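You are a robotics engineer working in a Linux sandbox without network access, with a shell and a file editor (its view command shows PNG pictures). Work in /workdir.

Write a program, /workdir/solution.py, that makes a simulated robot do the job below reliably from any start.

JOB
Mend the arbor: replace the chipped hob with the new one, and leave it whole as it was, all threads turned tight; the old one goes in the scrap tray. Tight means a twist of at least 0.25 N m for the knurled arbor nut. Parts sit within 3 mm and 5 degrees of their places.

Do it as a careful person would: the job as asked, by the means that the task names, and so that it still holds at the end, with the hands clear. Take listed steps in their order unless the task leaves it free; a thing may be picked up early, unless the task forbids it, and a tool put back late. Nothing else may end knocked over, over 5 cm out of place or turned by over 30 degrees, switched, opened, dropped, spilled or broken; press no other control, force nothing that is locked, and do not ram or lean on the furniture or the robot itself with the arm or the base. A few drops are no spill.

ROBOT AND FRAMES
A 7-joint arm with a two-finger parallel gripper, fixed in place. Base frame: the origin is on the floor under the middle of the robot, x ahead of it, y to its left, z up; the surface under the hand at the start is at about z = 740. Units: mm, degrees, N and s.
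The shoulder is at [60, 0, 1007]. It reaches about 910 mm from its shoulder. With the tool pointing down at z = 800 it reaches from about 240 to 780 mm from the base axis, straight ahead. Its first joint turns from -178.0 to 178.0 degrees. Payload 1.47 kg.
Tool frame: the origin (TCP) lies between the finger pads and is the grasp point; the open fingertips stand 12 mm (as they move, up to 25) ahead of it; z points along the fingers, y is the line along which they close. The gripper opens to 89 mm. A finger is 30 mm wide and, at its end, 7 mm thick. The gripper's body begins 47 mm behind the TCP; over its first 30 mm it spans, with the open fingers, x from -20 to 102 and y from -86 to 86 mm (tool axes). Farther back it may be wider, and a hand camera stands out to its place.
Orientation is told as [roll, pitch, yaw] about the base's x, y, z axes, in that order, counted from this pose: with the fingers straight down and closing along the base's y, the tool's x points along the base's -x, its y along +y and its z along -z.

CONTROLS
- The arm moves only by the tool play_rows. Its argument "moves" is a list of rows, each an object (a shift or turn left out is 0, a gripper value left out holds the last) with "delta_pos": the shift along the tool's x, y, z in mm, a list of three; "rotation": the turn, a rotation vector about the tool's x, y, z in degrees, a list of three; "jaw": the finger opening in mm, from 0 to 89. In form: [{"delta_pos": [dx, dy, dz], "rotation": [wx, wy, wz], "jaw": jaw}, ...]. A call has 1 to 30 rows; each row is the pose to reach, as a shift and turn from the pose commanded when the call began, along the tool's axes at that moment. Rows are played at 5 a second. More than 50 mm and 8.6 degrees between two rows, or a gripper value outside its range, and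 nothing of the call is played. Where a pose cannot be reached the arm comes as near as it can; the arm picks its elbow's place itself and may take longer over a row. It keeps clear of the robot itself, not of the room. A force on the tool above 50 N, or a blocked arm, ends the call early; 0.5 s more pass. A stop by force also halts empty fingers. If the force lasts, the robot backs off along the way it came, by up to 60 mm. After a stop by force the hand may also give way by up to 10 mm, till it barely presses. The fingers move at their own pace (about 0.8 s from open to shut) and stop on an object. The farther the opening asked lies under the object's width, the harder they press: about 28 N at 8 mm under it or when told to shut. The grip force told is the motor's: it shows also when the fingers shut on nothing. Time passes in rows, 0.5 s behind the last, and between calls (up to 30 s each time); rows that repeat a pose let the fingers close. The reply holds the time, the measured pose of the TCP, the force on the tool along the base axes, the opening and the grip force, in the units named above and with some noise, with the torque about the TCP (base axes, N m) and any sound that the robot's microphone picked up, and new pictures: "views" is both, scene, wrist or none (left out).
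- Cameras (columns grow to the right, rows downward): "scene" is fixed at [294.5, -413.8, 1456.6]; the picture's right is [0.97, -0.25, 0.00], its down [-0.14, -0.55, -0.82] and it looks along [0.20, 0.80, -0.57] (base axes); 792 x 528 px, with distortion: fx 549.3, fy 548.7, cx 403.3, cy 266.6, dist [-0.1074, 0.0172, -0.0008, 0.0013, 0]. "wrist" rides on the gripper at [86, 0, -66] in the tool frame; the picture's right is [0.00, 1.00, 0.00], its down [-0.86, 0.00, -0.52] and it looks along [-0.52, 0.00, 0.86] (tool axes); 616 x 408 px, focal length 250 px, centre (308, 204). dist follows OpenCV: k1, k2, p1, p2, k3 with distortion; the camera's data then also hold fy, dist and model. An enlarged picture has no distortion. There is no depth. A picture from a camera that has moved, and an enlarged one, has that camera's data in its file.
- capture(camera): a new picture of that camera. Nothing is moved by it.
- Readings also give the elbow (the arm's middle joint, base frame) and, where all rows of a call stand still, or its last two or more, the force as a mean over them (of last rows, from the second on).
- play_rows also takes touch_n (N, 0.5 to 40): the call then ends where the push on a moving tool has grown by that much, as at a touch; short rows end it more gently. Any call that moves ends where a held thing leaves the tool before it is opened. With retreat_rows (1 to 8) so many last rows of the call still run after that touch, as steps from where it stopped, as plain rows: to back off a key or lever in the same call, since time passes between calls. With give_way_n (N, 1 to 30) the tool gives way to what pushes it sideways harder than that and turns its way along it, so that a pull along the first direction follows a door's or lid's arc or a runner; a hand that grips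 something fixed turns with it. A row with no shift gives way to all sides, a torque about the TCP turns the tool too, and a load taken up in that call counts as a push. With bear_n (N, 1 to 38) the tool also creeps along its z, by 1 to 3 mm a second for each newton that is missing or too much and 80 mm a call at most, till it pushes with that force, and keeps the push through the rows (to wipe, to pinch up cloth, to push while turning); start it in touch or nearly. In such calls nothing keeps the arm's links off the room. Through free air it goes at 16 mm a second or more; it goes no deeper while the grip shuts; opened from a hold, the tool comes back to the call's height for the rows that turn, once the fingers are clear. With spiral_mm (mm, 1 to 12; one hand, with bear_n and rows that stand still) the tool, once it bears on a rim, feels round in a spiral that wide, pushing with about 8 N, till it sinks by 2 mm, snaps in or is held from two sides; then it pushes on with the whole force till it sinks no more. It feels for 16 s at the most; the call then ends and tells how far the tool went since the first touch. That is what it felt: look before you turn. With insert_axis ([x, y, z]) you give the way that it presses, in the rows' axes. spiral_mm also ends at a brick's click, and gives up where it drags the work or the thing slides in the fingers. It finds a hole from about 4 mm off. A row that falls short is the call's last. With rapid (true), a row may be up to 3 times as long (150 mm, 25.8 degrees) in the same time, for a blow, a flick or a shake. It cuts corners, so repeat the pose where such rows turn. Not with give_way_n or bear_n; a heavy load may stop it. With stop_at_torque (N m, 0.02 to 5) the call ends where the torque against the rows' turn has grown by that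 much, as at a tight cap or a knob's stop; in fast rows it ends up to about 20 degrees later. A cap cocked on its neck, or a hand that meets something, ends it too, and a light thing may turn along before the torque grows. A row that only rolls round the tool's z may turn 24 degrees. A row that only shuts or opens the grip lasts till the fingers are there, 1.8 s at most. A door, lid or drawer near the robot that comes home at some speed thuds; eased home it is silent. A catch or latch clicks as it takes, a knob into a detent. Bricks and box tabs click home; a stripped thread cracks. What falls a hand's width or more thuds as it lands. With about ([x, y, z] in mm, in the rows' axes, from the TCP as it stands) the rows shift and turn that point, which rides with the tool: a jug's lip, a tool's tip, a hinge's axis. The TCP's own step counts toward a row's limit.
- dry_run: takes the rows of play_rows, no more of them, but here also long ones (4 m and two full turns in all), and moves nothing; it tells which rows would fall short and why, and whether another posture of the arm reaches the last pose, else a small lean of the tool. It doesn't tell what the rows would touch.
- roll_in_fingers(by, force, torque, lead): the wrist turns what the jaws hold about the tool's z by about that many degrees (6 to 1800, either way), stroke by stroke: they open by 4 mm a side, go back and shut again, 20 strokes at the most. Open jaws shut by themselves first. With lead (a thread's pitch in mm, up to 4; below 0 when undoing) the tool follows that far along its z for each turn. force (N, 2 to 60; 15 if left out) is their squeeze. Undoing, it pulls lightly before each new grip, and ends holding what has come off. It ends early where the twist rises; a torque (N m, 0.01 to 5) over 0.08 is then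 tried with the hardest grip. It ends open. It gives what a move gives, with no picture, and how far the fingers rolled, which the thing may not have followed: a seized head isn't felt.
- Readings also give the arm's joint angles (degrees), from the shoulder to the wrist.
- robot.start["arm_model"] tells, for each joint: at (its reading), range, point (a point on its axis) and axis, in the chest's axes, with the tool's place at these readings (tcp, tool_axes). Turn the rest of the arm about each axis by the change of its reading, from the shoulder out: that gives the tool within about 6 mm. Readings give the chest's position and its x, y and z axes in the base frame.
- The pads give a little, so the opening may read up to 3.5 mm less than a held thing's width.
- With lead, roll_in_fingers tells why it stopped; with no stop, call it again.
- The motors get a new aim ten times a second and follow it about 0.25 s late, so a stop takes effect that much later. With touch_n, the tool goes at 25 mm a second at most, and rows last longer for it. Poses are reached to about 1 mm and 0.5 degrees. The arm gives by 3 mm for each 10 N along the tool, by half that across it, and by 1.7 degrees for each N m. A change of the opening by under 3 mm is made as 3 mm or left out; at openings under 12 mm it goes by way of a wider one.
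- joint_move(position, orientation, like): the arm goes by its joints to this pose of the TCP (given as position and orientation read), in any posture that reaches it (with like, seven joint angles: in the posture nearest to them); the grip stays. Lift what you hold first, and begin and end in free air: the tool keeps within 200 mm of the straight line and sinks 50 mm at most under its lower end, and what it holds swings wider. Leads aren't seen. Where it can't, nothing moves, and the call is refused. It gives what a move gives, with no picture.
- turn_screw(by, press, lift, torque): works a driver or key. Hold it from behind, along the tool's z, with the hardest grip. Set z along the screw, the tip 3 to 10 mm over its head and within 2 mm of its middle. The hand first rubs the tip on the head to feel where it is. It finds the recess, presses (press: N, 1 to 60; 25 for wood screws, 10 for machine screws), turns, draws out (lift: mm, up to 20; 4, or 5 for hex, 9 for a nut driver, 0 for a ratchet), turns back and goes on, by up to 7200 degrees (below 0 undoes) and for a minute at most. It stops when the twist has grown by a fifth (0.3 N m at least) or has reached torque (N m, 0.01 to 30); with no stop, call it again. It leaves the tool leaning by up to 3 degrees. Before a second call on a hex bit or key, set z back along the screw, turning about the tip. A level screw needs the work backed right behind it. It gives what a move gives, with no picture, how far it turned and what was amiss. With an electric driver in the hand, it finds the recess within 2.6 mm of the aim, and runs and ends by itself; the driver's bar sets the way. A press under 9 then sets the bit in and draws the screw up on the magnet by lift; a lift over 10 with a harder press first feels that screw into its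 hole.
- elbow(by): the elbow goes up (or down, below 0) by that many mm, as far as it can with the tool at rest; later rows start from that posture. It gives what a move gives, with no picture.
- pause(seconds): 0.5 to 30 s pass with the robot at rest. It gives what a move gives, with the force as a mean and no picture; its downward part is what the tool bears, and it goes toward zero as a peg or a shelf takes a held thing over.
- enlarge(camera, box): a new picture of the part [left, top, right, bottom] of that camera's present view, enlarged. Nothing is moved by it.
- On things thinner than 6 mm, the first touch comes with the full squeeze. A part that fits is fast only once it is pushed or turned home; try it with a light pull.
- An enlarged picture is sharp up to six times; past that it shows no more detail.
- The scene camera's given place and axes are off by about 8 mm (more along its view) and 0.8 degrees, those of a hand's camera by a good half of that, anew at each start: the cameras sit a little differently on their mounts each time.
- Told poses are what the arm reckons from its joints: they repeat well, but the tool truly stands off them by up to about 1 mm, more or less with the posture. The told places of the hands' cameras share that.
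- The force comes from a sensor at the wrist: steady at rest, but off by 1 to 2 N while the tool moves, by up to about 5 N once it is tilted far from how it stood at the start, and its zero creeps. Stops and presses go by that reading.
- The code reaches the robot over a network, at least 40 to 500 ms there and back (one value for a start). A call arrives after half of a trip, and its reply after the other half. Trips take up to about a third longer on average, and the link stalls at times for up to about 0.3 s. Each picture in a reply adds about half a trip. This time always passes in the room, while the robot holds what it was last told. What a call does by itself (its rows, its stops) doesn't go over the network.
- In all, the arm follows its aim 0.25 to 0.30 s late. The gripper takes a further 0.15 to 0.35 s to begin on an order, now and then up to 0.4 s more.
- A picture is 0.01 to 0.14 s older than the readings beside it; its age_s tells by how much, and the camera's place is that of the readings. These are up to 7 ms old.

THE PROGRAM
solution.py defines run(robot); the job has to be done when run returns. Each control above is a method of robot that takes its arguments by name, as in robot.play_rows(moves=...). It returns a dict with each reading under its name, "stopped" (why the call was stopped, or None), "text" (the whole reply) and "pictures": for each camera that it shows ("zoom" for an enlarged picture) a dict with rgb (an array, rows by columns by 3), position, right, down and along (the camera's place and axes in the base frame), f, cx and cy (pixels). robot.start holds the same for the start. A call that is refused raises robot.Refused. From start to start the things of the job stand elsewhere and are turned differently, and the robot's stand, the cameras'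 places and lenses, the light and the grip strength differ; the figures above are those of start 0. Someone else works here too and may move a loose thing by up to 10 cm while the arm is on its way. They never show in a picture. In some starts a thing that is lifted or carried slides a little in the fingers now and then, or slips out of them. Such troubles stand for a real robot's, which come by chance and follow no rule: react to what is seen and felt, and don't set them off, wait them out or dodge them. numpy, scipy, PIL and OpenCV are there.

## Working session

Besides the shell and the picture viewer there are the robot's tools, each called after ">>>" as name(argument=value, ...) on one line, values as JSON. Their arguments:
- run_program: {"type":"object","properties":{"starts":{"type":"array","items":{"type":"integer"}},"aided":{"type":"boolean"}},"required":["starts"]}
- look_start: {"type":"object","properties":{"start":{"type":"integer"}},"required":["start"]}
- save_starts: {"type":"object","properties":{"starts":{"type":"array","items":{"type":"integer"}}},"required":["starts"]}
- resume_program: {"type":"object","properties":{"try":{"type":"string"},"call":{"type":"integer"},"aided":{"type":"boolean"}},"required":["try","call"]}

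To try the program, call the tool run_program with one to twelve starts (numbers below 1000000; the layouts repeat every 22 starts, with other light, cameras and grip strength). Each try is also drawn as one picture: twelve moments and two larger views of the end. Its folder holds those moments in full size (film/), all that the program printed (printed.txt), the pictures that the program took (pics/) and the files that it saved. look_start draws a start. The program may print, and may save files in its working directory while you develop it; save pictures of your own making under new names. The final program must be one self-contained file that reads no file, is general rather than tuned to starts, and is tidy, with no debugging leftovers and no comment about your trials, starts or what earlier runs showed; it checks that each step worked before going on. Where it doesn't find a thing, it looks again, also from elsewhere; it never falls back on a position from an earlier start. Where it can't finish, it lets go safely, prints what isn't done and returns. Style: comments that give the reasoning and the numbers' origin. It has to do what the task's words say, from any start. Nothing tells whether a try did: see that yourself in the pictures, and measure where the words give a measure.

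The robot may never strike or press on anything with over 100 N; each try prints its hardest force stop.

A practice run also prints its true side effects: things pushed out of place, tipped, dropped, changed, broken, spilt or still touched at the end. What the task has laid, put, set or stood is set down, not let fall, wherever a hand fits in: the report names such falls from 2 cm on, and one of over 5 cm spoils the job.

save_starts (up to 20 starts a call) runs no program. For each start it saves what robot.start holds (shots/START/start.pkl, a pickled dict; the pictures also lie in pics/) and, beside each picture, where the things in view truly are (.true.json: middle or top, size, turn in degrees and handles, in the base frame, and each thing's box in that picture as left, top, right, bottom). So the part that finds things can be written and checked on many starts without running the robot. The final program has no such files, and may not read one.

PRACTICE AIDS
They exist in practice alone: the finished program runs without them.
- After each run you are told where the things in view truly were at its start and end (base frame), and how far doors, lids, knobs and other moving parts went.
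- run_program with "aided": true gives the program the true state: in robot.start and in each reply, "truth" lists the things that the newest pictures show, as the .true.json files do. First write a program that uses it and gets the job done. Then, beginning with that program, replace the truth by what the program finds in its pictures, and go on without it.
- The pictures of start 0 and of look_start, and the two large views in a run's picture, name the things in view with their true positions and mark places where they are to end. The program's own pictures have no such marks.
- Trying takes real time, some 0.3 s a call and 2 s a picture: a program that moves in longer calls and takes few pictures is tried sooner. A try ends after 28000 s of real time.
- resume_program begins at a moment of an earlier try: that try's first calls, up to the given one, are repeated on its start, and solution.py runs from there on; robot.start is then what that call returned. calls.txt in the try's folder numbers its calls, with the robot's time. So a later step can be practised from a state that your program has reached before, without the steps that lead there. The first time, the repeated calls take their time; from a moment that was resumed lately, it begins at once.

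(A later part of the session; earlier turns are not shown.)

```bash
cd /workdir; cat src/c_colour.py src/d_arm.py
```

```text
# ---------------------------------------------------------------- maps of the bench

FINGERTIP_ROW = 232          # from this row down, the hand camera's picture shows the fingers
CELL = 4.0
CELLS = np.stack(np.meshgrid(np.arange(-300, 1100, CELL), np.arange(-1000, 1000, CELL), [0.0], indexing="ij"), -1)[:, :, 0]


def tints(picture):
    """Logarithms of red and of blue over green, which don't depend on the brightness.

    They are counted from those of the green bench top, to cancel the light's cast."""
    smooth = cv2.GaussianBlur(picture.log, (0, 0), 0.8)
    tint = smooth[..., [0, 2]] - smooth[..., [1]]
    bench = (tint[..., 0] < -0.08) & (tint[..., 1] < 0) & (smooth.mean(2) > 3.5)
    return np.ascontiguousarray(tint - (np.median(tint[bench], 0) if bench.sum() > 500 else 0))


def colour_map(picture, colour, z):
    """Which cells of the level plane at height z show that colour."""
    red, blue = np.moveaxis(tints(picture), 2, 0)
    brightness = picture.log.mean(2)
    mask = {"green": (np.abs(red) < 0.14) & (np.abs(blue) < 0.15),
            "white": (np.abs(red - 0.2) < 0.1) & (np.abs(blue - 0.05) < 0.15) & (brightness > 4.5),
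            "gold": (blue < -0.2) & (red < 0.75),
            "blue": (blue > 0.27) & (red < 0.15),
            "red": (red > 0.75) & (blue > -0.1)}[colour] & (brightness > 3.2)
    return picture.sample(mask.astype(np.float32), CELLS + z * UP) > 0.5


def ground_map(picture, part, pose):
    """Which cells show the colour of what the part stands on: bench, board, plate or tray."""
    foot = part.foot(pose)
    tint = picture.sample(tints(picture), CELLS + foot[2] * UP)
    around = np.abs(norm((CELLS - foot) * FLAT) - part.width / 2 - 9) < 5
    return norm(tint - np.median(tint[around], 0)) < 0.15


def is_gold(pictures, pose):
    """Whether this face belongs to the new hob, by its coating. Counted from red towards
    yellow, its hue is about 48 degrees, and the old hob's brown 10. White glints are left out."""
    top = NEW_HOB.middle(pose) + NEW_HOB.height / 2 * UP
    points = top + np.array([circle(radius)[:, 0] for radius in (13, 15, 17)])
    tint = np.concatenate([picture.sample(tints(picture), points) for picture in pictures])
    light = np.concatenate([picture.sample(picture.log, points).max(2) for picture in pictures])
    red, blue = np.median(tint[light <= np.percentile(light, 70)], 0)
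    return blue < -0.12 and azimuth([red, -blue]) > 28


def disc(diameter):
    return cv2.getStructuringElement(cv2.MORPH_ELLIPSE, (int(diameter / CELL) | 1,) * 2)


def tidied(mask, holes, specks):
    mask = cv2.morphologyEx(mask.astype(np.uint8), cv2.MORPH_CLOSE, disc(holes))
    return cv2.morphologyEx(mask, cv2.MORPH_OPEN, disc(specks))


def room_map(mask):
    """For each cell, how far it is to the nearest one outside the mask; specks don't count."""
    return np.minimum(cv2.distanceTransform(tidied(mask, 12, 0), cv2.DIST_L2, 5), 1000) * CELL


def hull(mask):
    """The largest patch of a mask, with its holes and bays filled in."""
    outlines, _ = cv2.findContours(tidied(mask, 20, 40), cv2.RETR_EXTERNAL, cv2.CHAIN_APPROX_SIMPLE)
    return cv2.fillConvexPoly(np.zeros(mask.shape, np.uint8), cv2.convexHull(max(outlines, key=cv2.contourArea)), 1) > 0


def map_values(values, points):
    index = np.clip(np.rint((points - CELLS[0, 0])[..., :2] / CELL).astype(int), 0, np.array(values.shape) - 1)
    return values[index[..., 0], index[..., 1]]


@dataclass
class Blob:
    pose: Pose               # of the smallest rectangle round it
    sides: np.ndarray
    area: float
    on_bench: float          # share of green in its surroundings

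    def holds(self, point, margin):
        return (np.abs(self.pose.inverse() @ point)[:2] < self.sides / 2 - margin).all()


def blobs(picture, colour, z):
    """Patches of a colour, taken to lie at height z."""
    green = colour_map(picture, "green", z)
    count, labels = cv2.connectedComponents(tidied(colour_map(picture, colour, z), 12, 12))
    found = []
    for label in range(1, count):
        patch = (labels == label).astype(np.uint8)
        centre, sides, angle = cv2.minAreaRect(CELLS[patch > 0][:, :2].astype(np.float32))
        around = cv2.dilate(patch, disc(80)) > cv2.dilate(patch, disc(24))
        found.append(Blob(Pose(at_height(centre, z), yaw(angle)), np.array(sides) + CELL, patch.sum() * CELL ** 2,
                          green[around].mean() if around.any() else 0))
    return found


def arbor_candidates(picture):
    """Places that look like the arbor's foot plate, the likeliest first.

    The leaflet's blue drawing lies on white, and blue furniture beyond the bench."""
    found = [b for b in blobs(picture, "blue", BASE_TOP)
             if 5000 < b.area and max(b.sides) < 300 and b.on_bench > 0.3 and 300 < norm(b.pose.p[:2]) < 900]
    return [b.pose.p for b in sorted(found, key=lambda b: -b.area * b.on_bench)]


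def tray_candidates(picture):
    """Patches that look like the whole of the tray; a part of it would give a wrong middle."""
    found = [b for b in blobs(picture, "red", TRAY_RIM) if 115 < min(b.sides) and max(b.sides) < 200 and b.area > 12000]
    return sorted(found, key=lambda b: -b.area)


def fitting_colour(picture, part):
    """For each cell, how well its colour suits the part. The tray's corners are round, but red."""
    z = TABLE + 0.8 * part.height
    fitting = colour_map(picture, "gold", z) if part is NEW_HOB else ~colour_map(picture, "red", z)
    return 0.1 + cv2.blur(fitting.astype(np.float32), (9, 9)) ** 2


def ring_candidates(picture, part, near):
    """Places round that one which show the rims of the part standing, each with a rating."""
    steps = span(420, 1.5)
    places = at_height(near, TABLE + part.height + 3) + grid(steps, steps, [0])
    bore, rim = (np.maximum(picture.match(circle(radius, count=24), np.eye(3), places, 1.0), 0)
                 for radius in (part.bore + CHAMFER / 2, part.face - CHAMFER / 2))
    strength = (bore * (bore if part.teeth else rim)).reshape(len(steps), -1)
    peaks = (strength == cv2.dilate(strength, np.ones((21, 21)))) & (strength > 0.06)
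    return zip(places[peaks.ravel()], strength[peaks])


def lump_candidates(picture, part):
    """Places of things about the part's size, however they lie, each with a rating.

    Round such a thing strong edges run in all directions; along a border they run in one.
    The bench's mottling and the board's grain stay under a slope of 0.09 to the pixel."""
    z = TABLE + 0.8 * part.height
    edges, size = doubled_slopes(picture.log)
    edges = edges / (size[..., None] + 0.09 ** 2)
    edges *= norm(edges)[..., None]
    edges[FINGERTIP_ROW:] = 0
    blur = part.width / 3 * picture.focal[0] / (picture.camera.p[2] - z)
    roundness = cv2.GaussianBlur(norm(edges), (0, 0), blur) - norm(cv2.GaussianBlur(edges, (0, 0), blur))
    strength = picture.sample(roundness, CELLS + z * UP)
    peaks = (strength == cv2.dilate(strength, disc(1.2 * part.width))) & (strength > 0.02)
    return zip(CELLS[peaks] + z * UP, strength[peaks])


# ---------------------------------------------------------------- the arm

SHOULDER = np.array([60.0, 0.0, 1007.0])
PADS = np.array([0.0, 0.0, 5.0])        # middle of the pads in the tool frame
STRETCH = 638.0                         # by the arm model, the wrist gets 649 from the shoulder
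SAFE = SHAFT_TOP + 56                   # with the TCP this high, hand and load clear the arbor


def bearing(point):
    return azimuth(point - SHOULDER)


def distance(point):
    return norm((point - SHOULDER) * FLAT)


def wrist(hand):
    """Where the forearm ends: 247 behind the TCP and 76 to the side of the shoulder."""
    along = hand.axes[:, 2]
    flange = hand.p - 247 * along
    outward = np.cross(np.cross(along, flange - SHOULDER), along)
    return flange - 76 * outward / norm(outward)


def overreach(hand):
    """How far the pose has to be drawn in before the arm reaches it with ease."""
    end = wrist(hand)
    return max(0.0, distance(end) - np.sqrt(max(STRETCH ** 2 - (end[2] - SHOULDER[2]) ** 2, 0)))


def drawn_in(hand):
    return hand.shifted(-overreach(hand) * heading(bearing(hand.p)))


def to_polar(hand):
    """Bearing, distance, height, the fingers' swing from the vertical (two numbers), and spin.

    Moving these evenly takes the hand round the robot, not through it, and since the spin
    is nearly the last joint's angle with its sign reversed, that joint stays in its range."""
    axes = yaw(-bearing(hand.p)) @ hand.axes
    normal = np.cross(-UP, axes[:, 2])
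    swing = normal / max(norm(normal), 1e-9) * np.degrees(np.arctan2(norm(normal), -axes[2, 2]))
    spin = azimuth(turn(-swing) @ axes[:, 0])
    return np.array([bearing(hand.p), distance(hand.p), hand.p[2], swing[0], swing[1], spin])


def from_polar(v):
    return Pose(at_height(SHOULDER + v[1] * heading(v[0]), v[2]), yaw(v[0]) @ turn([v[3], v[4], 0]) @ hand_axes(v[5]))


class Arm:
    """The robot's controls in terms of poses, and what the fingers hold."""

    def __init__(self, robot):
        self.robot = robot
        self.read(robot.start)
        self.aim = self.pose             # the commanded pose, from which rows are counted
        self.rest = self.force, self.torque
        self.wide = Picture(robot.start["pictures"]["wrist"])
        self.lens = self.pose.inverse() @ self.wide.told
        self.mount = Pose([0, 0, 0])
        self.part = None
        self.held = None                 # that part's pose in the tool frame

    def read(self, reply):
        self.pose = Pose(reply["position"],
                         Rotation.from_euler("xyz", reply["orientation"], degrees=True).as_matrix() @ TOOL_DOWN)
        self.force = np.array(reply.get("mean force", reply["force"]))
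        self.torque = np.array(reply["wrist_torque"])
        self.opening = reply["opening"]
        self.joints = reply["joint angles"]
        self.elbow = np.array(reply["elbow"])
        return reply.get("stopped")

    def play(self, rows, **options):
        """Play rows of (shift in base axes, turn in tool axes, opening or None).

        Returns whether a stop that the options ask for has ended the call."""
        moves = [{"delta_pos": (shift @ self.aim.axes).tolist(), "rotation": [float(angle) for angle in vector],
                  **({} if jaw is None else {"jaw": float(jaw)})} for shift, vector, jaw in rows]
        stop = self.read(self.robot.play_rows(moves=moves, **options))
        wanted = bool(stop) and "asked" in stop
        if not stop:
            self.aim = Pose(self.aim.p + rows[-1][0], self.aim.axes @ turn(rows[-1][1]))
        elif wanted and "touch_n" in options:       # the aim stays on the rows' line, here upright
            self.aim = self.aim.at(self.pose.p[2])
        else:
            self.aim = self.pose
        self.check_load()
        if stop and not wanted:
            raise Mishap(f"the arm was stopped ({stop})")
        return wanted

    def check_load(self):
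        # The pads give by 3.5 at most; empty jaws go on to 10 under the part's width.
        if self.part and self.opening < self.part.width - 5.5:
            self.part = None
            raise Mishap("it slipped out of the fingers")

    def path(self, start, goal, step):
        """Poses from start to goal, within the rows' limits of 50 mm and 8.6 degrees."""
        a, b = to_polar(start), to_polar(goal)
        a[5] = wrap(a[5] + self.joints[6]) - self.joints[6]
        if abs(wrap(b[5] - a[5])) < 30:
            b[5] = a[5] + wrap(b[5] - a[5])
        change = np.abs(b - a)
        length = norm([np.radians(change[0]) * max(a[1], b[1]), change[1], change[2]])
        angle = np.hypot(abs(b[0] + b[5] - a[0] - a[5]), norm(change[3:5])) + change[0] * max(norm(a[3:5]), norm(b[3:5])) / 57
        count = int(max(length / step, angle / 7.7)) + 1
        return [from_polar(a + (b - a) * i / count) for i in range(1, count + 1)]

    def follow(self, poses, **options):
        # Twenty rows turn by under 180 degrees, so that their rotation vectors don't wrap.
        for i in range(0, len(poses), 20):
            rows = [(pose.p - self.aim.p, turn_vector(self.aim.axes.T @ pose.axes), None) for pose in poses[i:i + 20]]
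            if self.play(rows, **options):
                return True
        return False

    def move(self, goal):
        """A short, slow move, with one more row to come to rest."""
        self.follow(self.path(self.aim, goal, 15) + [goal])

    def fly(self, goal):
        """A quick move through free air, drawn in wherever the arm is too short for it."""
        # An elbow that hangs to one side makes the first joint whirl towards its limit
        # when the upper arm passes through the vertical.
        if abs(np.cross(heading(bearing(wrist(self.pose))), self.elbow - SHOULDER)[2]) > 25:
            self.read(self.robot.elbow(by=300))
        poses = [drawn_in(pose) for pose in self.path(self.aim, goal, 38)]
        self.follow(poses + poses[-1:])
        error = self.pose.p - self.aim.p, turn_vector(self.pose.axes @ self.aim.axes.T)
        if norm(error[0]) > 5 or norm(error[1]) > 3:
            self.aim = self.pose
            raise Mishap("the arm fell short")
        # The commanded pose is never told, so the reckoned one is kept near the readings.
        self.aim = self.aim.turned(0.3 * error[1], self.aim.p).shifted(0.3 * error[0])

    def settle(self, goal):
        """Go to a pose close by, and take out most of the millimetre that the arm misses it by."""
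        self.move(goal)
        if norm(goal.p - self.pose.p) > 0.6:
            self.move(self.aim.shifted(0.7 * (goal.p - self.pose.p)))
        self.rest = self.force, self.torque

    def feel(self, z, force):
        """Go straight up or down with the TCP to height z. False if something holds it before.

        The reading is off by up to 2 N in motion, so only a repeated stop counts."""
        load = self.force
        while True:
            before = self.pose.p[2]
            if not self.follow(self.path(self.aim, self.aim.at(z), 5), touch_n=force):
                return True
            if abs(self.pose.p[2] - before) < 1.5 or norm(self.force - load) > 2 * force:
                return False

    def ease(self):
        """Give way to side forces and torques, by about the arm's own compliance."""
        force, torque = self.force - self.rest[0], self.torque - self.rest[1]
        self.move(self.aim.turned(1.7 * torque, self.aim.p).shifted(0.25 * force * FLAT))

    def roll(self, angle, rise=0.0, step=24, first=None, last=None, **options):
        """Turn about the fingers, clockwise from above. The jaws may be set before and after."""
        count = max(int(np.ceil(abs(angle) / step)), 1)
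        rows = [(UP * rise * i / count, UP * angle * i / count, None) for i in range(1, count + 1)]
        if first is not None:
            rows.insert(0, (0 * UP, 0 * UP, first))
        if last is not None:
            rows.append((UP * rise, UP * angle, last))
        return self.play(rows, **options)

    def straighten(self):
        """Bring the arm, high over the bench, into its plain posture with no joint rolled."""
        direction = bearing(self.aim.p)
        goal = from_polar([direction, 480, 1080, 0, 0, 0])
        if self.aim.p[2] < 1070:
            self.follow([drawn_in(pose) for pose in self.path(self.aim, self.aim.at(1080), 38)])
        angles = Rotation.from_matrix(goal.axes @ TOOL_DOWN).as_euler("xyz", degrees=True)
        try:
            stop = self.read(self.robot.joint_move(position=goal.p.tolist(), orientation=angles.tolist(),
                                                   like=[float(direction), 0, 0, 100, 0, 80, 0]))
        except self.robot.Refused:
            return self.fly(goal)
        self.aim = self.pose if stop else goal
        self.check_load()

    def set_jaws(self, opening):
        self.play([(0 * UP, 0 * UP, opening)])

    def close_on(self, part):
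        # The jaws press hardest when asked for 8 or more under the width.
        self.set_jaws(part.width - 10)
        if not -4 < self.opening - part.width < 5:          # a hob's teeth stand 3 over its flats
            raise Mishap("the fingers missed it")

    def grasp(self, part, pose):
        self.close_on(part)
        self.part, self.held = part, self.pose.inverse() @ pose
        self.held.p[1] = 0               # the jaws centre it

    def release(self):
        part, self.part = self.part, None
        self.set_jaws(part.width + 20)

    @property
    def load(self):
        return self.pose @ self.held

    @property
    def underside(self):
        return (self.load @ [0, 0, -self.part.height])[2]

    def capture(self):
        return Picture(self.robot.capture(camera="wrist")["pictures"]["wrist"], self.mount)

    def zoom(self, point, radius):
        """An enlarged picture of a ball of that radius."""
        local = (self.pose @ self.lens @ self.mount).inverse() @ point
        middle = np.clip(self.wide.centre + self.wide.focal * local[:2] / local[2], 0, self.wide.size)
        half = self.wide.focal * radius / local[2] * self.wide.size / self.wide.size[1]
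        box = np.r_[np.maximum(middle - half, 0), np.minimum(middle + half, self.wide.size)]
        return Picture(self.robot.enlarge(camera="wrist", box=[int(edge) for edge in box])["pictures"]["zoom"], self.mount)

    def measure_load(self):
        """See how the part sits in the fingers by now."""
        expected = self.load
        picture = self.zoom(expected @ [0, 0, -self.part.height / 4], 40)
        pose, share = fit_in_fingers(picture, self.part, self.pose, expected)
        if share < 0.4:
            return                       # no clear sight: the guarded moves have to tell
        # The camera is good to 1 mm and 1 degree here, no better than an undisturbed grip.
        if norm(turn_vector(pose.axes @ expected.axes.T)) < 2:
            pose = Pose(pose.p, expected.axes)
        if norm(pose.p - expected.p) < 1.2:
            pose = pose.shifted((expected.p - pose.p) / 2)
        if self.part.keyed:
            turned, score = find_notch([picture], KEYWAY, pose, within=25)
            if score > 0.35:             # the keyway is read to 3 degrees
                twist = turn_vector(turned.axes @ pose.axes.T)
                pose = turned if norm(twist) > 4 else pose.turned(twist / 2, pose.p)
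        self.held = self.pose.inverse() @ pose
```

```bash
cd /workdir; cat src/e_scout.py
```

```text
# ---------------------------------------------------------------- looking, and finding the way

# With an upright hand, straight down is at the very edge of the picture. This tilt brings
# it near the middle and keeps the fingers and their load out of the line of sight.
LOOK_TILT = 20.0

# Balls (x, y, z, radius in the tool frame) that cover fingers, palm, camera and flange.
HAND = np.array([[0, -45, 0, 18], [0, 45, 0, 18], [0, -60, -28, 24], [0, 60, -28, 24],
                 [0, -60, -62, 28], [0, 0, -70, 30], [0, 60, -62, 28], [86, 0, -66, 26], [50, 0, -95, 25],
                 [-30, 0, -102, 28], [0, 0, -120, 45], [0, 0, -170, 45], [0, 0, -230, 50]], float)

UPRIGHT = [np.eye(3)]
LEANING = [turn(heading(side) * lean) for lean in (12, 24, 34) for side in np.linspace(0, 360, lean // 2, endpoint=False)]
LYING = [yaw(side) @ turn([0, lean, 0]) for side in span(24, 6) for lean in (50, 70, 90)]      # facing x


def body(hand):
    """Centres and radii of balls that cover the hand and the forearm at its lowest."""
    end = wrist(hand)
    forearm = end + np.outer([0, 0.15, 0.3, 0.45], SHOULDER - end)
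    return np.vstack([hand @ HAND[:, :3], forearm]), np.r_[HAND[:, 3], [60] * len(forearm)]


def best_untried(rated, tried):
    """Of (rating, place) pairs, the two best places that weren't tried; they then count as tried."""
    before = len(tried)
    for _, place in sorted(rated, key=lambda entry: -entry[0]):
        if len(tried) < before + 2 and all(norm((place - other) * FLAT) > 22 for other in tried):
            tried.append(place)
    return tried[before:]


class Scout:
    """Finds things with the hand camera, and knows where there is room."""

    def __init__(self, arm):
        self.arm = arm
        self.arbor = None                # pose of the shaft's end, x to the key
        self.key_known = False
        self.tray = None
        self.left_at = {}                # for each part, where its top was last
        self.fallen = set()              # parts that were not upright when last seen
        self.bare = np.zeros(CELLS.shape[:2], bool)         # cells seen to be plain bench
        self.headroom = None             # distance to anything that may be taller than the tray
        self.off_leaflet = None          # distance to the leaflet
        self.range = None                # where on the bench the hand can get at a part
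        self.spots = {}                  # for each part, its parking place
        self.surroundings = []           # wide pictures from the last close look

    def on_shaft(self, point):
        return norm((point - self.arbor.p) * FLAT) < 25 and point[2] > OLD_HOB.seat

    def gap(self, hand):
        """Least distance of hand and forearm from the two tall things, arbor and leaflet."""
        if self.off_leaflet is None:
            return np.inf
        centres, radii = body(hand)
        beside = [np.maximum(norm((centres - self.arbor.p) * FLAT) - 30, 0), map_values(self.off_leaflet, centres)]
        over = np.maximum(centres[:, 2] - [[NUT.seat + NUT.height], [LEAFLET_TOP]], 0)
        return (np.hypot(beside, over) - radii).min()

    def awkwardness(self, hand):
        """A cost that is 0 for an upright hand, camera outward, in easy reach and with room."""
        *_, swing_x, swing_y, spin = to_polar(hand)
        centres, radii = body(hand)
        low = centres[:, 2] - radii < CLUTTER - 5
        crowding = np.maximum(radii - map_values(self.headroom, centres), 0)[low].sum()
        forbidden = overreach(hand) + max(0, abs(spin) - 150)
        if not self.on_shaft(hand.p):
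            forbidden += max(0, 20 - self.gap(hand))
        return (spin / 60) ** 2 + (swing_x ** 2 + swing_y ** 2) / 15 ** 2 + crowding / 40 + 2 * forbidden

    def travel(self, goal):
        """Go up, across and down. Only short hops that keep off tall things stay low."""
        arm = self.arm

        def raised(pose, floor):
            return pose.at(max(pose.p[2], floor))

        floor = CLUTTER + 40
        hop = arm.path(raised(arm.aim, floor), raised(goal, floor), 20)
        if norm((goal.p - arm.aim.p) * FLAT) > 150 or min(map(self.gap, hop)) < 20:
            floor = SAFE
        if arm.aim.p[2] < floor - 5:
            arm.fly(raised(arm.aim, floor))
        if floor == SAFE and max(abs(arm.joints[2]), abs(arm.joints[4])) > 100:      # rolled over
            arm.straighten()
        if goal.p[2] < floor - 5:
            arm.fly(raised(goal, floor))
        arm.fly(goal)

    def look_from(self, eye, spin=0.0, tilt=LOOK_TILT):
        """Take the camera to that point, or as far over it as tall things make necessary."""
        eye = eye + max(0, 350 - distance(eye)) * heading(bearing(eye))     # the arm can't fold tighter
        axes = hand_axes(bearing(eye) + spin, tilt)
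        hand = Pose(eye - axes @ self.arm.lens.p, axes)
        while self.gap(hand) < 20:
            hand = hand.shifted(10 * UP)
        self.travel(hand)

    def overviews(self, near):
        """Wide pictures: first from over that place, then from elsewhere."""
        for aside, nearer in ((0, 60), (0, -80), (0, 200), (-25, 0), (25, 0), (-55, 60), (55, 60)):
            direction = np.clip(bearing(near) + aside, -100, 100)
            out = np.clip(distance(near) - nearer, 380, 720)
            self.look_from(at_height(SHOULDER + out * heading(direction), TABLE + 450))
            yield self.arm.capture()

    # ------------------------------------------------------------ the first look round

    def survey(self):
        """Find the arbor, calibrate the camera on it, and map the bare bench."""
        hints = [place for camera in ("wrist", "scene")
                 for place in arbor_candidates(Picture(self.arm.robot.start["pictures"][camera]))]
        self.arm.straighten()
        pictures = [self.arm.wide]
        for picture in self.overviews(hints[0] if hints else self.arm.pose.p):
            pictures.append(picture)
            if any(self.calibrate(place) for place in arbor_candidates(picture)):
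                break
        else:
            raise Failure("the arbor was not found")
        for out, tilt in ((470, LOOK_TILT), (distance(self.arbor.p), 50)):
            self.look_from(at_height(SHOULDER + out * heading(bearing(self.arbor.p)), TABLE + 450), tilt=tilt)
            pictures.append(self.arm.capture())
        # Each picture shows things smeared away from its camera; together they show their feet.
        self.bare = np.any([colour_map(picture, "green", TABLE) for picture in pictures], 0)
        self.headroom = room_map(self.bare | np.any([colour_map(p, "red", TRAY_FLOOR) for p in pictures], 0))
        paper = colour_map(pictures[-1], "white", TABLE) & (distance(CELLS) > distance(self.arbor.p) + 70)
        self.off_leaflet = room_map(tidied(tidied(paper, 0, 12), 160, 90) == 0)     # drawings and all
        self.range = hull(self.bare) & (distance(CELLS) > 270) & (distance(CELLS) < 800) & (self.off_leaflet > 15)
        for part in (NUT, *SPACERS, OLD_HOB):
            self.left_at[part] = at_height(self.arbor.p, part.seat + part.height)
        self.spot_for(NEW_HOB)           # it needs the most room, so it chooses first

    def calibrate(self, place):
        """Find the nut's top from five sides, and from that how the camera sits on the hand.

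        The told camera pose is off by several mm, while the bores leave only tenths."""
        top, spread, sightings = at_height(place, NUT.seat + NUT.height), 40, []
        for spin, tilt, aside, height in ((0, 20, 0, 150), (70, 20, 0, 125), (-70, 20, 0, 125), (0, 0, 70, 110), (0, 45, 0, 150)):
            self.look_from(top + aside * heading(bearing(top)) + height * UP, spin, tilt)
            picture = self.arm.zoom(top, 22 + spread)
            places = top + grid(span(spread, 0.7), span(spread, 0.7), span(9, 3))
            pose, _ = best_match([picture], face_rims(NUT), UPRIGHT, places, 0.5)
            pose, share = refine([picture], lambda eye: visible_rims(NUT, eye, loose=False), pose, [3, 3, 6] + [0.01] * 3)
            if share < 0.4:
                return False
            sightings.append((picture.told, picture.camera.inverse() @ pose.p))
            top, spread = at_height(pose.p, top[2]), 16

        def misfits(x):
            """In units of 0.3 mm. Depth, which shows only in the size, counts a quarter."""
            mount, rows = Pose(x[:3], turn(x[3:6])), []
            for told, seen in sightings:
                error, sight = (told @ mount).inverse() @ at_height(x[6:], top[2]) - seen, seen / norm(seen)
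                rows.append((error - 0.75 * (error @ sight) * sight) / 0.3)
            return np.concatenate(rows + [x[:3] / 5, x[3:6] / 0.4])         # the told tolerances

        fit = least_squares(misfits, np.r_[np.zeros(6), top[:2]])
        if np.abs(fit.fun).max() > 4:    # a wrong match, or the arbor was moved meanwhile
            return False
        self.arm.mount = Pose(fit.x[:3], turn(fit.x[3:6]))
        self.arbor = Pose(at_height(fit.x[6:], SHAFT_TOP), yaw(bearing(top) + 180))
        return True

    # ------------------------------------------------------------ parking places

    def spot_for(self, part):
        """A place on bare bench near the arbor. It is kept for the part from then on."""
        if part not in self.spots:
            room, reach = room_map(self.bare), distance(CELLS)
            outward = (CELLS - SHOULDER) * FLAT / np.maximum(reach, 1)[..., None]
            arbor = (self.arbor.p - SHOULDER) * FLAT
            away = norm((CELLS - self.arbor.p) * FLAT)
            # Behind the arbor, the forearm would have to pass over it.
            passing = np.where(outward @ arbor < reach, np.abs(np.cross(outward, arbor)[..., 2]), away)
            lacks = [(75 if part.teeth else 60) - room, 185 - away, 150 - passing, reach - 600, (450 if part.teeth else 370) - reach]
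            if part.teeth:               # the tilted hand lies low over the bench on the near side
                lacks.append(70 - map_values(room, CELLS - 75 * outward))
            cost = np.where(room > 42, away - np.minimum(room, 90) + 10 * np.maximum(lacks, 0).sum(0), np.inf)
            best = np.unravel_index(cost.argmin(), cost.shape)
            if not np.isfinite(cost[best]):
                raise Failure("there is no room on the bench")
            self.spots[part] = CELLS[best] + TABLE * UP
            self.bare &= norm(CELLS - CELLS[best] + (40 * outward[best] if part.teeth else 0)) > (70 if part.teeth else 25)
        return self.spots[part]

    def clear_spot_for(self, part):
        """The part's parking place, once a look has shown that nothing was put there since."""
        for _ in range(4):
            spot = self.spot_for(part)
            if part in self.left_at and norm((self.left_at[part] - spot) * FLAT) < 20:
                return spot              # taken by the part itself
            self.look_from(at_height(spot - 30 * heading(bearing(spot)), TABLE + 220))
            if map_values(room_map(colour_map(self.arm.capture(), "green", TABLE)), spot) > 36:
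                return spot
            del self.spots[part]
        raise Failure("there is no room on the bench")

    def find_tray(self):
        for picture in self.overviews(self.tray.pose.p if self.tray else self.arbor.p):
            for self.tray in tray_candidates(picture):
                return self.tray
        raise Failure("the scrap tray was not found")

    # ------------------------------------------------------------ the arbor and the parts

    def arbor_guesses(self):
        yield self.arbor.p, 12
        for picture in self.overviews(self.arbor.p):
            for place in arbor_candidates(picture):
                yield at_height(place, SHAFT_TOP), 40

    def locate_arbor(self):
        """Measure the shaft's end and the key anew."""
        if self.on_shaft(self.left_at[MEDIUM_RING]):        # it hides the key but shows a keyway
            mark = notch(11.6, 14.3, 3.1, MEDIUM_RING.seat + MEDIUM_RING.height - SHAFT_TOP)
        else:
            mark = KEY
        for guess, spread in self.arbor_guesses():
            for side in (0, 90, -90, 180):                  # the key shows only from its own side
                self.look_from(guess + 30 * self.arbor.axes @ heading(side) + 145 * UP)
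                picture = self.arm.zoom(guess - 20 * UP, 22 + spread)
                places = guess + grid(span(spread, 0.6), span(spread, 0.6), [0])
                pose, _ = best_match([picture], SHAFT_END, [self.arbor.axes], places, 0.4)
                pose, share = refine([picture], lambda eye: SHAFT_END, pose, [2, 2] + [0.01] * 4)
                if share < 0.5:
                    break
                self.key_known &= norm(pose.p - self.arbor.p) < 3
                turned, score = find_notch([picture], mark, pose, 8 if self.key_known else 180)
                self.arbor_is_at(turned if score > 0.35 else pose)
                self.key_known |= score > 0.35
                if self.key_known:
                    return
                guess, spread = pose.p, 12
        raise Failure("the arbor's shaft and key were not found")

    def arbor_is_at(self, pose):
        for part, place in self.left_at.items():
            if self.on_shaft(place):
                self.left_at[part] = at_height(pose.p, place[2])
        self.arbor = Pose(at_height(pose.p, SHAFT_TOP), yaw(azimuth(pose.axes[:, 0])))

    def on_arbor(self, part):
        """Pose of the part if it is the topmost on the shaft. Its height shows from the side."""
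        self.locate_arbor()
        seat = self.arbor.at(part.seat + part.height)
        places = seat.p + np.outer(np.arange(-5, SHAFT_TOP - part.seat + 1, 0.4), UP)
        bore, rim = 0, 0
        for side in (90, -90):           # opposite sides, so that an error in x or y cancels
            towards = heading(bearing(seat.p) + side)
            self.look_from(self.arbor.p + 115 * towards + 125 * UP)
            picture = self.arm.zoom(places.mean(0), 28 + 0.25 * (SHAFT_TOP - part.seat))
            # The shaft hides the far side of the bore, and a bit of the rim.
            bore += picture.match(arc(part.bore, towards, 78), np.eye(3), places, 0.3) / 2
            rim += picture.match(arc(part.face - CHAMFER / 2, towards, 125), np.eye(3), places, 0.3) / 2
        scores = np.maximum(bore, 0) ** 0.25 * np.maximum(rim, 0) ** 0.75
        seen = seat.at(places[scores.argmax(), 2]) if scores.max() > 0.19 else None
        if seen and seen.p[2] < seat.p[2] + 3:
            return seat
        # Hung on the key's end it leans, which only a view from above can make out.
        return self.inspect(part, at_height(seat.p, KEY_TOP + part.height), 8) or seen

    def inspect(self, part, guess, spread):
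        """Pose of a part that stands with its top near the guess; None if it isn't there."""
        pictures, self.surroundings = [], []
        for side in (-40, 40):
            self.look_from(at_height(guess + side * heading(bearing(guess) + 90), max(guess[2] + 145, TABLE + 195)))
            pictures.append(self.arm.zoom(guess, part.width / 2 + spread))
            self.surroundings.append(self.arm.capture())
        fits = [fit_either_end(pictures, part, UPRIGHT, guess, spread)]
        if fits[0][1] < 0.7:
            fits.append(fit_either_end(pictures, part, LEANING, guess, spread))
        pose, share, end = max(fits, key=lambda fit: fit[1])
        # Wrong things reach 0.5, as does a hob in dull light; there the keyway has to decide.
        if share < (0.43 if part.keyed else 0.53):
            return None
        if pose.lean < 4:                # within what two close views can tell
            pose = Pose(pose.p)
        return self.identify(end, pose, pictures)

    def identify(self, part, pose, pictures):
        """The pose with its keyway and its right end up; None if it is another part.

        The bores are all alike, and the hobs' hubs are as wide as the rings."""
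        pose, score = find_notch(pictures, KEYWAY, pose)
        if (score > 0.3) != part.keyed:
            return None
        # Teeth fit better than their mirror image by 0.3 or more, and rims fit both alike.
        handed = fitness(pictures, TEETH, pose, 0.8) - fitness(pictures, TEETH * [1, -1, 1], pose, 0.8)
        if (abs(handed) > 0.14) != bool(part.teeth):
            return None
        if not shows_rim(pictures, part, pose):
            return None
        if part.foot(pose)[2] < TABLE - 3:                  # a shorter ring of the same width
            return None
        if part.teeth and is_gold(self.surroundings, pose) != (part is NEW_HOB):
            return None
        return part.end_for_end(pose) if part is COLLAR or (part is NEW_HOB and handed < 0) else pose

    def inspect_lying(self, part, guess):
        """Pose of a part that lies on its side near the guess; None if it isn't there.

        The end that faces away from the robot is taken for the top."""
        middle = at_height(guess, TABLE + part.width / 2 + 5)
        sides, pictures, fits = bearing(middle) + span(135, 45), [], []
        for side in sides:
            eye = at_height(middle + 145 * heading(side), TABLE + 190)
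            self.look_from(eye, side - bearing(eye), tilt=-8)
            pictures.append(self.arm.zoom(middle, part.width / 2 + 22))
        for i, side in enumerate((sides[1:] + sides[:-1]) / 2):
            pair, face = pictures[i:i + 2], middle + part.height / 2 * heading(side)
            fits.append((*fit_either_end(pair, part, [yaw(side) @ axes for axes in LYING], face, 18), pair))
        pose, share, end, pair = max(fits, key=lambda fit: fit[1])
        # Keyway and teeth show badly at this slant, so more is asked of the rims.
        if share < 0.54 or not shows_rim(pair, end, pose):
            return None
        if part is not BUSH and is_gold(self.surroundings, pose) != (part is NEW_HOB):
            return None
        return pose if pose.axes[:, 2] @ heading(bearing(middle)) > 0 else part.end_for_end(pose)

    def weighed(self, part, picture, candidates):
        """A picture's candidates in the light of what else is known, as (rating, place of the top)."""
        shaft = picture.project(np.linspace(at_height(self.arbor.p, TABLE + 70), self.arbor.p, 12))
        colour = fitting_colour(picture, part)
        for place, rating in candidates:
            rating *= map_values(colour, place)
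            for other, top in self.left_at.items():
                away = norm((place - top) * FLAT)
                if other == part:
                    # Things are moved by 100 at most, and a fallen part bounces about as far.
                    # What was not bare bench at the first look is likelier to be something else.
                    rating /= (1 + (away / 130) ** 2) * (3 if map_values(self.headroom, place) < 20 else 1)
                elif away < 22:
                    rating /= 5          # probably the other part, unless that was knocked aside
            off_shaft = norm(shaft - picture.project(place)).min() * picture.pixel_size(place)
            if off_shaft > 30 and map_values(self.range, place):
                yield rating, at_height(place, TABLE + part.height + 6)

    def lumps_near(self, part, rough):
        """Seen at a slant, a thing of unknown height may be 35 from where it seems: look closer."""
        self.look_from(at_height(rough, TABLE + 320))
        picture = self.arm.capture()
        return [entry for entry in self.weighed(part, picture, lump_candidates(picture, part)) if norm(entry[1] - rough) < 55]

    def searches(self, part):
        """Look for a part in one place after the other, and yield what each look finds."""
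        near = self.left_at.get(part, self.arbor.p)
        if part in self.left_at:
            yield self.on_arbor(part) if part.keyed and self.on_shaft(near) else self.inspect(part, near, 12)
        if part in self.fallen:
            for guess in best_untried(self.lumps_near(part, near), [])[:1]:
                yield self.inspect(part, guess, 18)
                yield self.inspect_lying(part, guess)
        rings, lumps, rings_tried, lumps_tried, inspected = [], [], [], [], []
        for count, picture in enumerate(self.overviews(near)):
            rings += self.weighed(part, picture, ring_candidates(picture, part, near))
            lumps += self.weighed(part, picture, lump_candidates(picture, part))
            for guess in best_untried(rings, rings_tried):
                yield self.inspect(part, guess, 18)
            for rough in best_untried(lumps, lumps_tried) if count else []:
                for guess in best_untried(self.lumps_near(part, rough), inspected):
                    yield self.inspect(part, guess, 18)
                    yield self.inspect_lying(part, guess)
            # It may have dropped back onto the shaft, or have been moved along with the arbor.
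            if part is NUT:
                for place in arbor_candidates(picture):
                    yield self.inspect(part, at_height(place, NUT.seat + NUT.height + 3), 40)
            elif count == 1 and not self.on_shaft(self.left_at[NUT]):
                yield self.on_arbor(part)

    def find(self, part):
        """Pose of the part, on the shaft or on the bench."""
        pose = next(filter(None, self.searches(part)), None)
        if pose is None:
            raise Failure(f"the {part.name} was not found")
        if part is NUT and pose.p[2] > SHAFT_TOP:
            self.arbor_is_at(Pose(pose.p, self.arbor.axes))
        self.left_at[part] = pose.p
        self.fallen = self.fallen | {part} if pose.lean > 45 else self.fallen - {part}
        return pose

    def ground_round(self, part, pose):
        """Where there is room for fingers beside a part that was just found."""
        return np.any([ground_map(picture, part, pose) for picture in self.surroundings], 0)
```

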